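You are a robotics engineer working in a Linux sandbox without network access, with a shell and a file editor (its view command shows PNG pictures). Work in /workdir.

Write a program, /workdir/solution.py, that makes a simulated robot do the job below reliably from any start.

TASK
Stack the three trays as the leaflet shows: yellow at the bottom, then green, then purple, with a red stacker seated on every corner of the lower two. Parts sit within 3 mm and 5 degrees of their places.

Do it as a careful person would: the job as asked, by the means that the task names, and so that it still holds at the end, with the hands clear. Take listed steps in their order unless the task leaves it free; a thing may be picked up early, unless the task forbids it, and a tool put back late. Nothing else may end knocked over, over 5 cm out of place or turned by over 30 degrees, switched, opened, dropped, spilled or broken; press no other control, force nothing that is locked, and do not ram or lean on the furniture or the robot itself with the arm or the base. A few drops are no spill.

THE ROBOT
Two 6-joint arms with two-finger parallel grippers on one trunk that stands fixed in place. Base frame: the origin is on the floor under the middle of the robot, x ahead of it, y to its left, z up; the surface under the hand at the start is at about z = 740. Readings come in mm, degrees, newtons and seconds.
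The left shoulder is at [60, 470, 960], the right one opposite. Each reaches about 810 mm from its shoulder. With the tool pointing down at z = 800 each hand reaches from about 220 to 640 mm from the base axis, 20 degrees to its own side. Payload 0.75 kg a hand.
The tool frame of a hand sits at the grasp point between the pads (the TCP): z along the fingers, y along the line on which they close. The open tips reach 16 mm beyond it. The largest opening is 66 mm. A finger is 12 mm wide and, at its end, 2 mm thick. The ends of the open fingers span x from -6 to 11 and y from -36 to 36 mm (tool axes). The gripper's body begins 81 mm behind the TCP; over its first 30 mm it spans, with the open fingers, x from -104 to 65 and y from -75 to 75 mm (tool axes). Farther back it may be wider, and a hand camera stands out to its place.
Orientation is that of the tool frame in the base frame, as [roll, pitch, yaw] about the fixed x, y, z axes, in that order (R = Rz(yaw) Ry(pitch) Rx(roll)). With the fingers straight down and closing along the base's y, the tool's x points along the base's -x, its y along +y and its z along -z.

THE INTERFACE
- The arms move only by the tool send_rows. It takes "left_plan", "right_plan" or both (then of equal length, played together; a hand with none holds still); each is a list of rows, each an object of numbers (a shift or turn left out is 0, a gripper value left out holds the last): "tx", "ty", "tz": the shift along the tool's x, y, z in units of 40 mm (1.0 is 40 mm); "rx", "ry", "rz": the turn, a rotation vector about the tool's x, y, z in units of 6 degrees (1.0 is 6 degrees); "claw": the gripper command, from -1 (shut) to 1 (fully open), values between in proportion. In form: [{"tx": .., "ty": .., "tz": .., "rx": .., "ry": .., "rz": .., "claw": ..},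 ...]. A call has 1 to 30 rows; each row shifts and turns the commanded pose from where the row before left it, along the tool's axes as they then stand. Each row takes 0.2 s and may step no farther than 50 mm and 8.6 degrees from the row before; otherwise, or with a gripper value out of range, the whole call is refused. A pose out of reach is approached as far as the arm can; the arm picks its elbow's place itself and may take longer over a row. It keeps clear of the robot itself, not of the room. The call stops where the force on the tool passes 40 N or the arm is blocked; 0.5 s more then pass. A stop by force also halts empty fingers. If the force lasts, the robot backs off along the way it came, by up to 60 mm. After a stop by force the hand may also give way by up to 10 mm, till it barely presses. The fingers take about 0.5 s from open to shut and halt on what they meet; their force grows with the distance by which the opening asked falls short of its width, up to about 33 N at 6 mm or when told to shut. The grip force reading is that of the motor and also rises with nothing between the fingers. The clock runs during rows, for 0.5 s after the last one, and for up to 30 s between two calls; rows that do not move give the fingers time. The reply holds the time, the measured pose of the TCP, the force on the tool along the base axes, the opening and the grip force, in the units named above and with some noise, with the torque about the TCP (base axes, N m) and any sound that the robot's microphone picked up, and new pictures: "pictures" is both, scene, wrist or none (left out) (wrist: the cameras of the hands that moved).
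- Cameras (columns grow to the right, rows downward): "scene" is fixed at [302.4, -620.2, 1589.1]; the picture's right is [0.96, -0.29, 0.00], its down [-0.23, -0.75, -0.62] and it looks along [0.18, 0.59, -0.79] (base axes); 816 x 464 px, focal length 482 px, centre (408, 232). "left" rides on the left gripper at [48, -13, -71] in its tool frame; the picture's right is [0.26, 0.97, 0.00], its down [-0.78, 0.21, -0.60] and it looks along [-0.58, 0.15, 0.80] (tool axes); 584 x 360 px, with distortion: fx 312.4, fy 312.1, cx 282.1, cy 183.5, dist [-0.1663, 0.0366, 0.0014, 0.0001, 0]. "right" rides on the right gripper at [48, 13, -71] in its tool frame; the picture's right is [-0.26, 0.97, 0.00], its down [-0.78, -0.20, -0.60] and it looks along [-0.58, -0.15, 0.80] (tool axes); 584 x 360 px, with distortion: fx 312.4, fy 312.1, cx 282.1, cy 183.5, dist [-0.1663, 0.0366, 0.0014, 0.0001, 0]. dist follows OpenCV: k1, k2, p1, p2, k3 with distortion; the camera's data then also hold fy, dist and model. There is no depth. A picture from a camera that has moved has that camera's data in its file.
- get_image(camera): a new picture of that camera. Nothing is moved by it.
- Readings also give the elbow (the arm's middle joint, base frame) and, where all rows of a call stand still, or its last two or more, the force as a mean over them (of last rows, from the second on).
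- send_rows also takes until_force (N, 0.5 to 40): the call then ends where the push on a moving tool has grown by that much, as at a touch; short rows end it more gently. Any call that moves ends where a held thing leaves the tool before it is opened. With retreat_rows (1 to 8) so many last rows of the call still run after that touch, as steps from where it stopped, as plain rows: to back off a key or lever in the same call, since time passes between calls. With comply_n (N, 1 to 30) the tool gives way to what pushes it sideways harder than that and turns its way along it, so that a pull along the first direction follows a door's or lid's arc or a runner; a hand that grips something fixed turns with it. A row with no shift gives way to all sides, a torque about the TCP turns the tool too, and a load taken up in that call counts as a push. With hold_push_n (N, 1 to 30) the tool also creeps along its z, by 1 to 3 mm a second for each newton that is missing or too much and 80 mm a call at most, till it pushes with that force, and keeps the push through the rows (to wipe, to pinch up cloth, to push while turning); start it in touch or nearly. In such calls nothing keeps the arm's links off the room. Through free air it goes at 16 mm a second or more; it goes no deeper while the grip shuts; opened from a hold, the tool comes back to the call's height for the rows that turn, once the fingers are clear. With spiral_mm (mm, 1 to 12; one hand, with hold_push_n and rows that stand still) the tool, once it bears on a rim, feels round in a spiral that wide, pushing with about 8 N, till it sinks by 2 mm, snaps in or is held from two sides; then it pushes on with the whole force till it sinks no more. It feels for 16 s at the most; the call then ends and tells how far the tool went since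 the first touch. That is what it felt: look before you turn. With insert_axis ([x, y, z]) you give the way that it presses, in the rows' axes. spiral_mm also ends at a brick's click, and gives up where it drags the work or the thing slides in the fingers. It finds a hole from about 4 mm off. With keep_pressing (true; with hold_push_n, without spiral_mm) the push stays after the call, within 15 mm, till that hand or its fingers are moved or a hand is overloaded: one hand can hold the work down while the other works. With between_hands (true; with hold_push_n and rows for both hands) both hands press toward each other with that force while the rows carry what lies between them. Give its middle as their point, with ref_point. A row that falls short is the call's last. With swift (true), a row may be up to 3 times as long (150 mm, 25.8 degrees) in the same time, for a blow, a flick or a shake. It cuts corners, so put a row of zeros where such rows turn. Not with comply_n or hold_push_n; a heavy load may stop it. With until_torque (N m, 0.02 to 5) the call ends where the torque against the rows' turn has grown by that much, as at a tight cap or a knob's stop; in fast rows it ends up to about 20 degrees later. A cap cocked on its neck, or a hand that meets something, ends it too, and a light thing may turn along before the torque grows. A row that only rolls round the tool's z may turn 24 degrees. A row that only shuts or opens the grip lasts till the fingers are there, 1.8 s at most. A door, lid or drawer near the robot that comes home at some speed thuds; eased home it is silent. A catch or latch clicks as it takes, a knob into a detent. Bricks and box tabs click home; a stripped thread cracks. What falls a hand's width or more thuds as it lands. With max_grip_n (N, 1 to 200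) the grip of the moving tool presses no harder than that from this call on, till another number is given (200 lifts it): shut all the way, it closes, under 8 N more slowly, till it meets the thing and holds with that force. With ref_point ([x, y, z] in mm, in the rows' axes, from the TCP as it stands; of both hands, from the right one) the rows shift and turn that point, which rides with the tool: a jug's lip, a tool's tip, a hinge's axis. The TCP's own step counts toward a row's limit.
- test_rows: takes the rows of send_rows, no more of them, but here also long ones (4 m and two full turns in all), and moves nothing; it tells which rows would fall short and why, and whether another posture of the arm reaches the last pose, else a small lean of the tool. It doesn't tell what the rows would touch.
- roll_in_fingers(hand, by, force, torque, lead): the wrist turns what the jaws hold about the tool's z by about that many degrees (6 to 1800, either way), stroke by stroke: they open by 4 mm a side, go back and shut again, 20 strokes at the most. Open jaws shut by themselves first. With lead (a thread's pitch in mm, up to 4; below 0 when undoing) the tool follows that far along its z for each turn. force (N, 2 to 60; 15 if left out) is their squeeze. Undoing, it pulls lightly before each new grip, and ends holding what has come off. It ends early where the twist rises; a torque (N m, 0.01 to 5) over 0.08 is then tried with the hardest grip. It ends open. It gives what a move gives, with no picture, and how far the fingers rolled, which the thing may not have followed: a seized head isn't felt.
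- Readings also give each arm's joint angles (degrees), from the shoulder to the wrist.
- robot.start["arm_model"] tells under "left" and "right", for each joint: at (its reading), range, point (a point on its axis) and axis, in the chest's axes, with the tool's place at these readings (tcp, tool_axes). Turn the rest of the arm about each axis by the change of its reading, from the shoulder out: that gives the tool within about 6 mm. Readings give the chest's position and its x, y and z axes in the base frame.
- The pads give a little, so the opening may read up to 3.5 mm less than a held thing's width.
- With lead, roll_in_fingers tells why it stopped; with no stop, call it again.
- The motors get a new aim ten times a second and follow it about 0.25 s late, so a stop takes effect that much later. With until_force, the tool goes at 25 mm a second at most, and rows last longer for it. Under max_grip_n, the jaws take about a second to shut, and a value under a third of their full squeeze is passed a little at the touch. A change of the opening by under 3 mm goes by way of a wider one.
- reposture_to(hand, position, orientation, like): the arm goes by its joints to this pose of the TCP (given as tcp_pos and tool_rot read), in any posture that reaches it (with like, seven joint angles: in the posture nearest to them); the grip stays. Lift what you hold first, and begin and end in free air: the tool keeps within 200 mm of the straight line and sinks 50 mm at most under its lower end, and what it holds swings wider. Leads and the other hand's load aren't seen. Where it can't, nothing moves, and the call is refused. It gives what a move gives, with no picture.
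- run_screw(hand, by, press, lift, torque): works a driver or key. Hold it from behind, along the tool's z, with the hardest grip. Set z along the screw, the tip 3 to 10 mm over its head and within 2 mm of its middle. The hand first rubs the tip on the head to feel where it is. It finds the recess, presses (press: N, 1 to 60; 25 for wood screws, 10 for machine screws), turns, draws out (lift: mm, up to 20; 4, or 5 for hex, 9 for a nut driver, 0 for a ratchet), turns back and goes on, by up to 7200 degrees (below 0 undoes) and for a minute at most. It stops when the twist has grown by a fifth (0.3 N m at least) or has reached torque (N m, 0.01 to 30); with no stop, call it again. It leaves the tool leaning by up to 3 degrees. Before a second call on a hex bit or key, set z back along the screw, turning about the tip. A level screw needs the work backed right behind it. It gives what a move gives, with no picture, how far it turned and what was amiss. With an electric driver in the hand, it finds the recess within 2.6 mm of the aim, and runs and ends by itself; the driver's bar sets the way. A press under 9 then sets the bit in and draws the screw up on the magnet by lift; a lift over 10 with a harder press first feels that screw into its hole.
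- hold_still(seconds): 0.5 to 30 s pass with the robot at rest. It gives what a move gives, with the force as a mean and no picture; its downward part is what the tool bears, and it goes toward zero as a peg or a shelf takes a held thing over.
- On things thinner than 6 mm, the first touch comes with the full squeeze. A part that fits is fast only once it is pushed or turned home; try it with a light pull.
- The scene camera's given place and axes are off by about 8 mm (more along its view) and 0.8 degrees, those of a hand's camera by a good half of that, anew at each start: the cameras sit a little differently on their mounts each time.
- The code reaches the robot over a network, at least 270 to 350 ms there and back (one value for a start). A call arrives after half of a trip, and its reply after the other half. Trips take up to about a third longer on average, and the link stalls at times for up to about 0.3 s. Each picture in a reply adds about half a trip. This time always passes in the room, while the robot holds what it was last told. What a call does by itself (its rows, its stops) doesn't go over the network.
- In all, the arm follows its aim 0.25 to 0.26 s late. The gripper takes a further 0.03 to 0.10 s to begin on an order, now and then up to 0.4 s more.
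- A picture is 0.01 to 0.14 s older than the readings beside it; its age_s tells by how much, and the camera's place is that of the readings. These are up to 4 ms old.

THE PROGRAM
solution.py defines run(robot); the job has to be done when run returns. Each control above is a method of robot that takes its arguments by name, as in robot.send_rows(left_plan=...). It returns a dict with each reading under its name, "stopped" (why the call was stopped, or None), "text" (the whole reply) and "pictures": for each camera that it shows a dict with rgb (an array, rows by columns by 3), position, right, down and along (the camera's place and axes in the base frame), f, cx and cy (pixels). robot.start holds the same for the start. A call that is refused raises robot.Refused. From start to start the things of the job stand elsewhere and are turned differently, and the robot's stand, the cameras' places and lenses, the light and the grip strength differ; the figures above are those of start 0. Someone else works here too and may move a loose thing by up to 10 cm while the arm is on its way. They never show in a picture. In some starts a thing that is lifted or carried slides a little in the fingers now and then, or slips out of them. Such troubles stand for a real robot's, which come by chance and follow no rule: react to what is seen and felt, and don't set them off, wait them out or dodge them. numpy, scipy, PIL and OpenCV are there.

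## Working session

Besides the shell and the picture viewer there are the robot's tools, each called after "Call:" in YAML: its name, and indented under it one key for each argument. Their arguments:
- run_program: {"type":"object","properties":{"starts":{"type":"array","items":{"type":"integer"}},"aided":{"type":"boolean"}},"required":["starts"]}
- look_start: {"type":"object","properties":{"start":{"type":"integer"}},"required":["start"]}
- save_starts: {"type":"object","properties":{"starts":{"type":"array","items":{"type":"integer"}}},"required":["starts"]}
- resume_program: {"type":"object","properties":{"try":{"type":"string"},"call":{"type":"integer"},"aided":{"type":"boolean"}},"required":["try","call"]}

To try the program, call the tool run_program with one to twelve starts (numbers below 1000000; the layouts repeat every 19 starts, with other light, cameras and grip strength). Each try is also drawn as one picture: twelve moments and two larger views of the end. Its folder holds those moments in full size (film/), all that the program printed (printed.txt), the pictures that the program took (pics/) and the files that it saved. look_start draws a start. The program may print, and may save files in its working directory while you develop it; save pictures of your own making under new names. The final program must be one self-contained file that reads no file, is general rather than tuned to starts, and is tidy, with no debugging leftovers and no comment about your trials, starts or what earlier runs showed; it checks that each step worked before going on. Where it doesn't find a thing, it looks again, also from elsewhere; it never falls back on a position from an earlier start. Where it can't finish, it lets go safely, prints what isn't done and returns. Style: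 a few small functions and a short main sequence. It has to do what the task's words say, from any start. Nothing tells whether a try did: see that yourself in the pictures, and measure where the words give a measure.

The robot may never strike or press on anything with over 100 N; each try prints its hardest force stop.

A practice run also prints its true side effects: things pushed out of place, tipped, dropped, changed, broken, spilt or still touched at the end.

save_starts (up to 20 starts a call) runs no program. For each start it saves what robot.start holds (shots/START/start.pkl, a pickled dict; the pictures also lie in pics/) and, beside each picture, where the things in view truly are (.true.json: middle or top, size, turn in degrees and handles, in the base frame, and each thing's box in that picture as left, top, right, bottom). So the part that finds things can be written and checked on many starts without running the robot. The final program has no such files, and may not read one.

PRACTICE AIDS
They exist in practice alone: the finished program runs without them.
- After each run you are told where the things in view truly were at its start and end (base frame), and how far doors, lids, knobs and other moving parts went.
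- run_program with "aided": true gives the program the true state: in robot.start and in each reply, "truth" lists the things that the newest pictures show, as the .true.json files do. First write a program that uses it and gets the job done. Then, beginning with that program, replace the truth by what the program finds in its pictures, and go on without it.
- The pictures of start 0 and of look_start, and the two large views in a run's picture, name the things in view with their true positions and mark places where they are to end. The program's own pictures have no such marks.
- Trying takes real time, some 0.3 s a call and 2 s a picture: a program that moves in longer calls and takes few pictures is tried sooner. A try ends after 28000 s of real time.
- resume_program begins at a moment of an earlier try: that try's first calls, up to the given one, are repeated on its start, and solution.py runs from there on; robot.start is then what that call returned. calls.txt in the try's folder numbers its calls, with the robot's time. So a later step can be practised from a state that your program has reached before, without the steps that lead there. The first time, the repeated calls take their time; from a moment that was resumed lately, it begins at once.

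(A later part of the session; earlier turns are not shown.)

View /workdir/runs/035_start272/film.png

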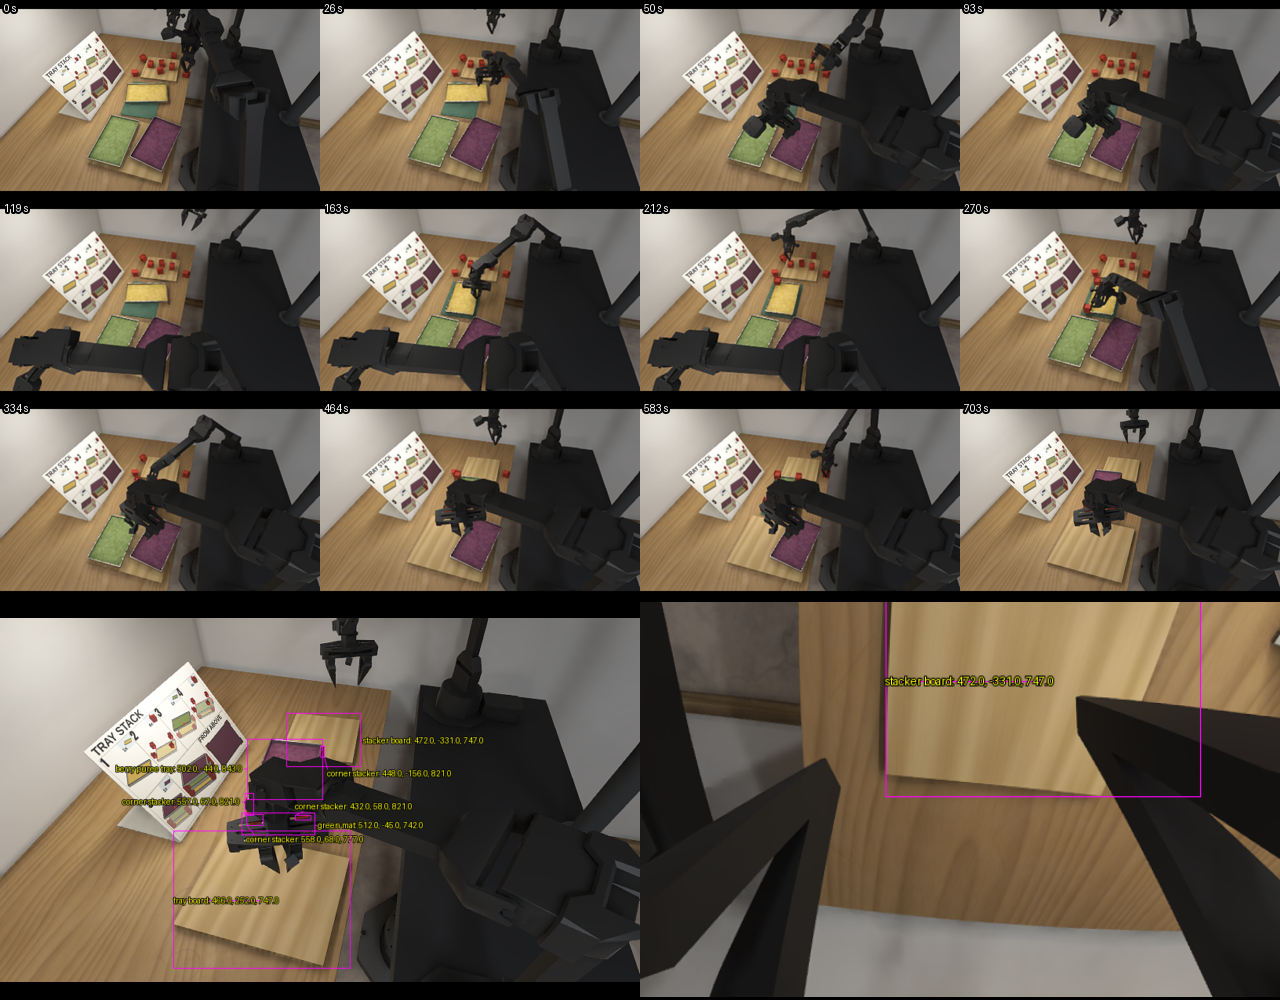

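View /workdir/runs/035_start268/film.png

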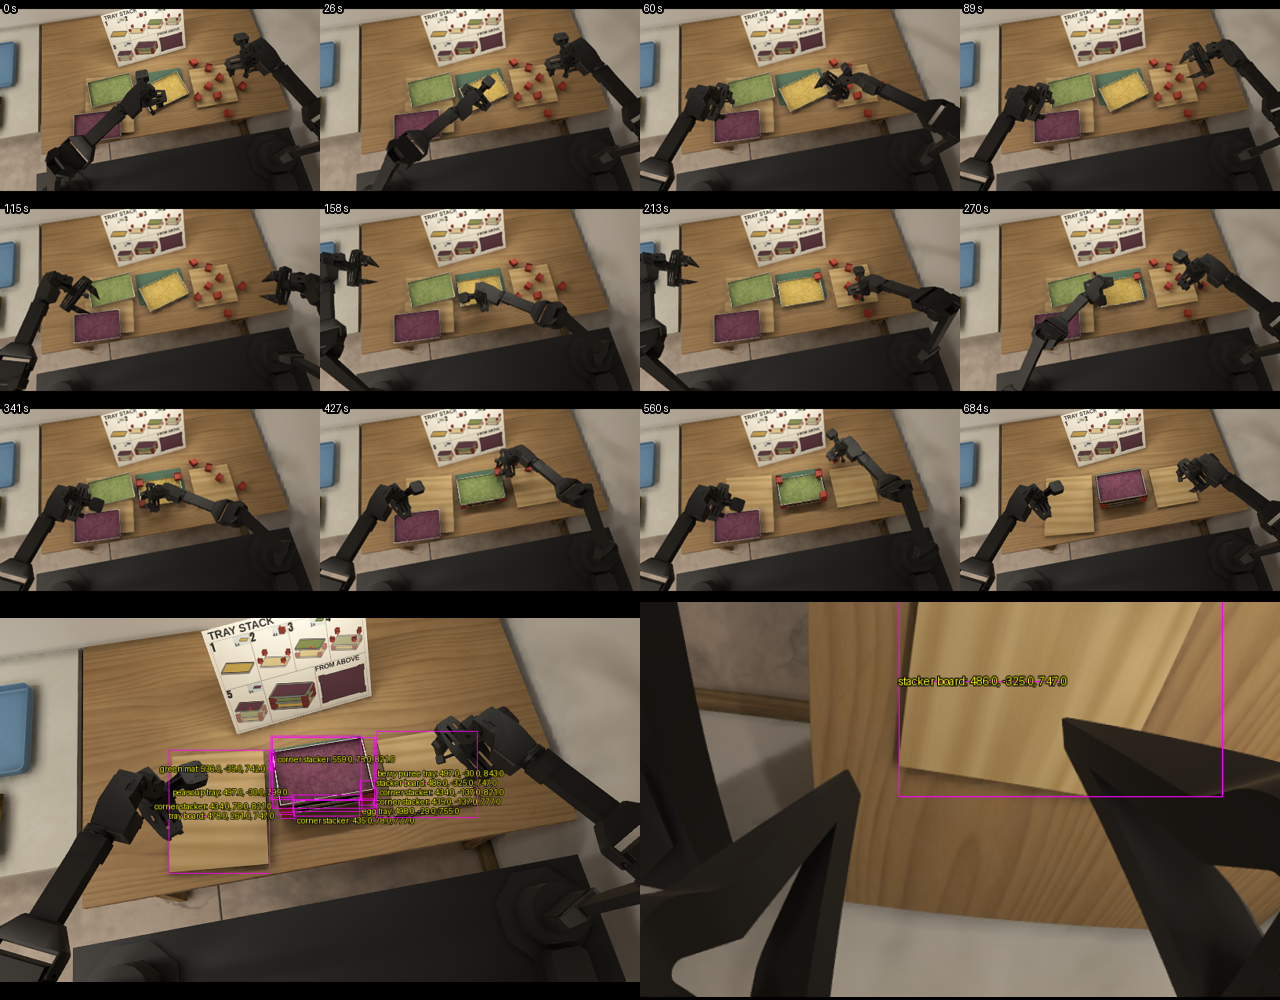

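View /workdir/runs/035_start267/film.png

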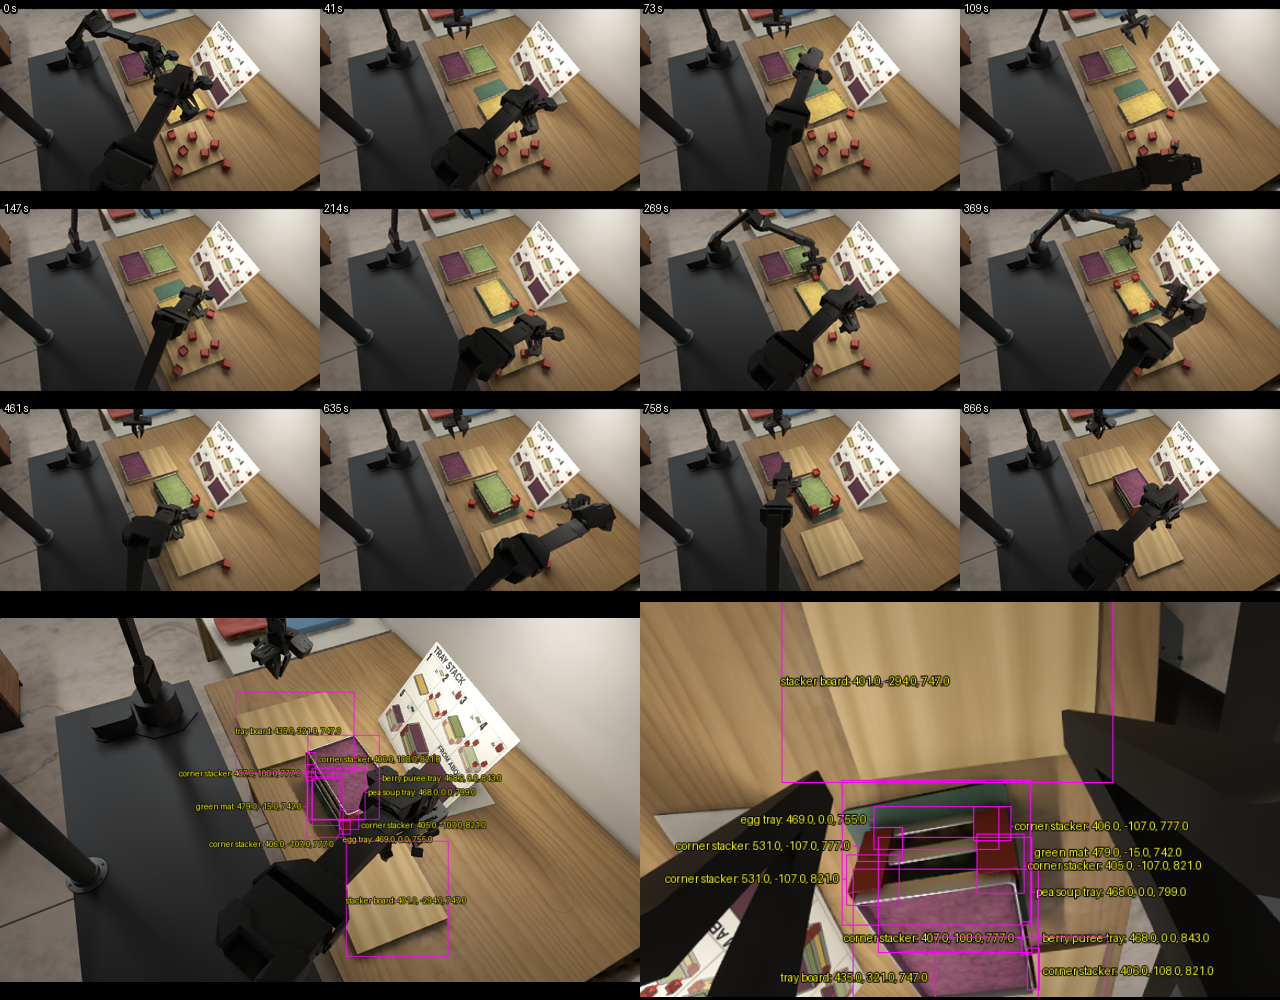

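View /workdir/runs/035_start273/film.png

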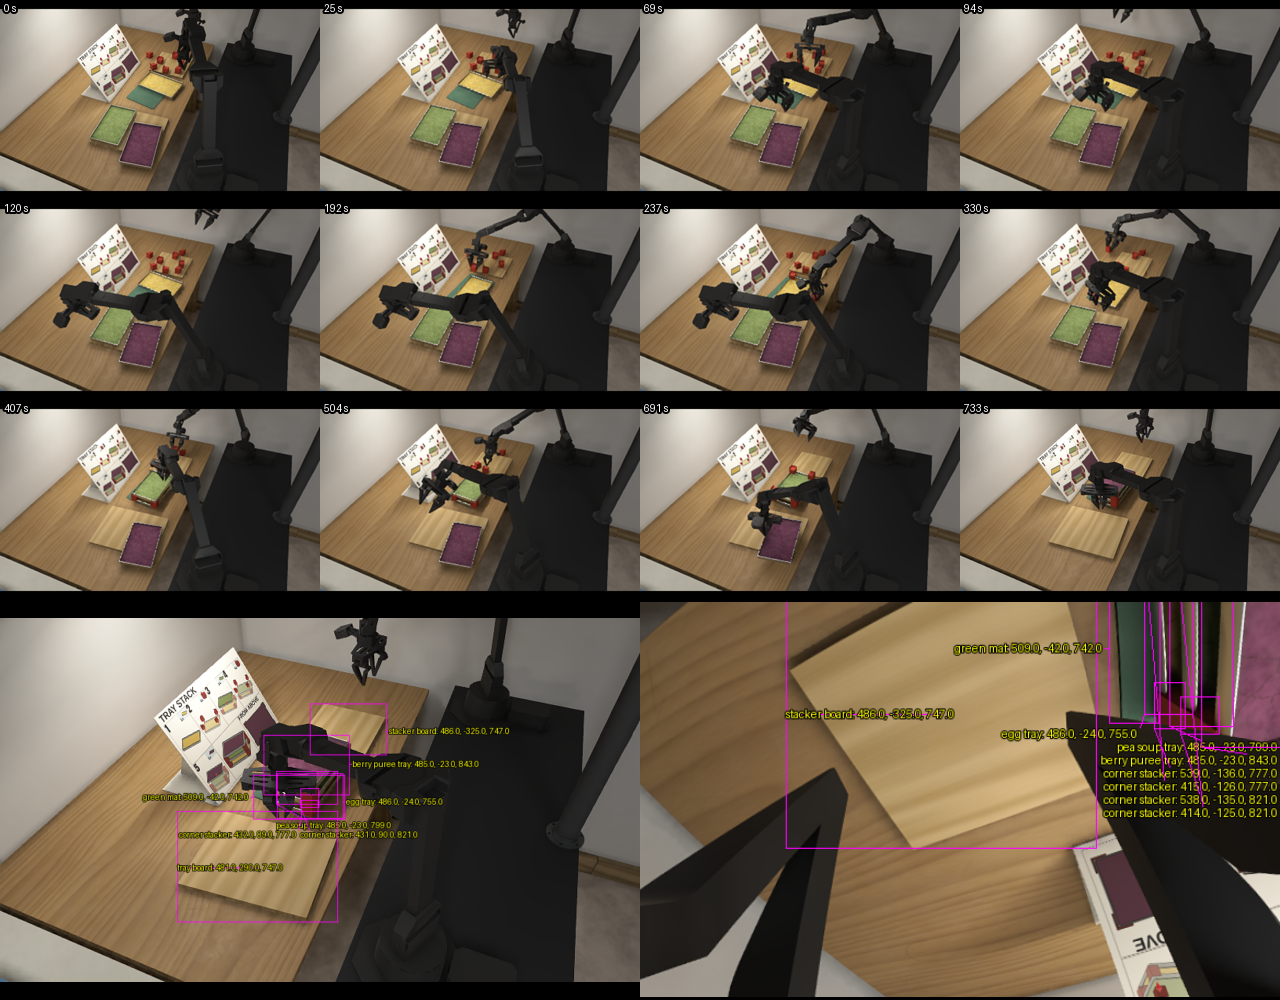

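```bash
cd /workdir && for d in runs/034_* runs/035_*; do echo "== $d: $(tr '\n' '|' < $d/printed.txt)"; grep -i -c "left the tool\|thud" $d/calls.txt; done; head -5 runs/035_start272/calls.txt; ls runs/035_start272/film; ls runs/035_start272/pics | tail -12; cmp solution.py runs/035_start272/solution.py && echo same; grep -n "open(\|pickle\|truth\|import " solution.py
```

```text
== runs/034_start238: Setback: the stacker is not where it should be|The trays are stacked.|
0
== runs/034_start239: Setback: the stacker is not where it should be|The trays are stacked.|
0
== runs/034_start240: Setback: the stacker is not where it should be|The trays are stacked.|
0
== runs/034_start241: Setback: the stacker is not where it should be|The trays are stacked.|
0
== runs/034_start242: Setback: the stacker is not where it should be|The trays are stacked.|
0
== runs/034_start243: The trays are stacked.|
0
== runs/034_start244: Setback: the stacker does not show in the fingers|The trays are stacked.|
0
== runs/034_start245: The trays are stacked.|
0
== runs/034_start246: Setback: the stacker is not where it should be|The trays are stacked.|
0
== runs/034_start251: Setback: stopped in row 15 (right hand): the held thing left the tool; the commanded pose is now the measured one|The trays are stacked.|
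0
== runs/035_start266: The trays are stacked.|
0
== runs/035_start267: Setback: the stacker does not go onto the rim|The trays are stacked.|
0
== runs/035_start268: The trays are stacked.|
0
== runs/035_start269: The trays are stacked.|
0
== runs/035_start270: The trays are stacked.|
0
== runs/035_start271: Setback: the stacker is not where it should be|The trays are stacked.|
0
== runs/035_start272: The trays are stacked.|
0
== runs/035_start273: Setback: the stacker is not where it should be|The trays are stacked.|
0
== runs/035_start274: The trays are stacked.|
0
== runs/035_start275: Setback: the stacker is not where it should be|The trays are stacked.|
0
1 0.9 s reposture_to
2 2.0 s reposture_to
3 5.6 s send_rows
4 6.6 s send_rows
5 14.0 s send_rows
00_0s.png
01_26s.png
02_50s.png
03_93s.png
04_119s.png
05_163s.png
06_212s.png
07_270s.png
08_334s.png
09_464s.png
10_583s.png
11_703s.png
387_right.json
387_right.png
390_left.json
390_left.png
398_right.json
398_right.png
404_right.json
404_right.png
406_right.json
406_right.png
412_right.json
412_right.png
same
6:from collections import namedtuple
7:from contextlib import suppress
8:from copy import copy
9:from itertools import product
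11:import cv2
12:import numpy as np
13:from numpy.linalg import inv, norm
```

```bash
cd /workdir && python3 -c "
import glob,cv2,numpy as np
rows=[]
for s in (272,268):
    fs=sorted(glob.glob(f'runs/035_start{s}/pics/*.png'))[-6:]
    print(fs)
    ims=[cv2.resize(cv2.imread(f),(520,320)) for f in fs]
    rows+= [np.hstack(ims[:3]),np.hstack(ims[3:])]
cv2.imwrite('endcheck_035.png',np.vstack(rows))
"
```

```text
['runs/035_start272/pics/387_right.png', 'runs/035_start272/pics/390_left.png', 'runs/035_start272/pics/398_right.png', 'runs/035_start272/pics/404_right.png', 'runs/035_start272/pics/406_right.png', 'runs/035_start272/pics/412_right.png']
['runs/035_start268/pics/374_right.png', 'runs/035_start268/pics/377_left.png', 'runs/035_start268/pics/386_right.png', 'runs/035_start268/pics/391_right.png', 'runs/035_start268/pics/393_right.png', 'runs/035_start268/pics/399_right.png']
```

View /workdir/endcheck_035.png

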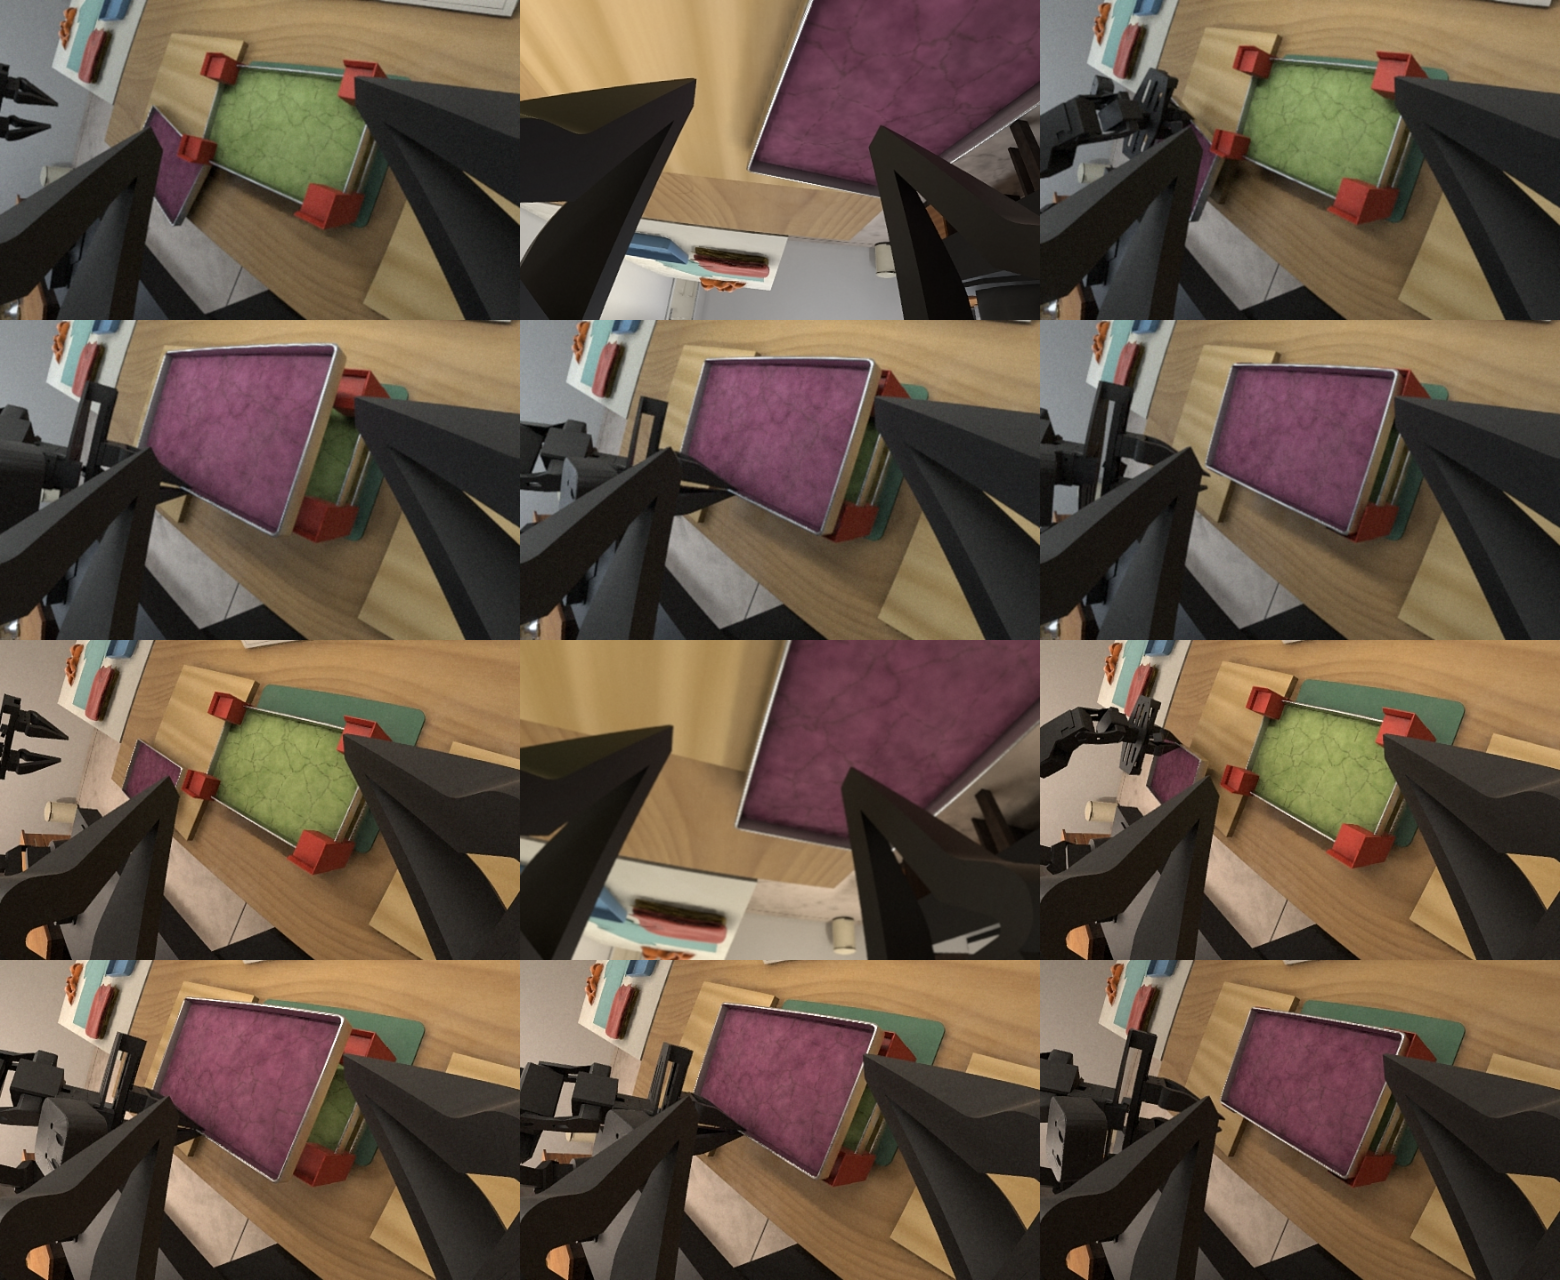

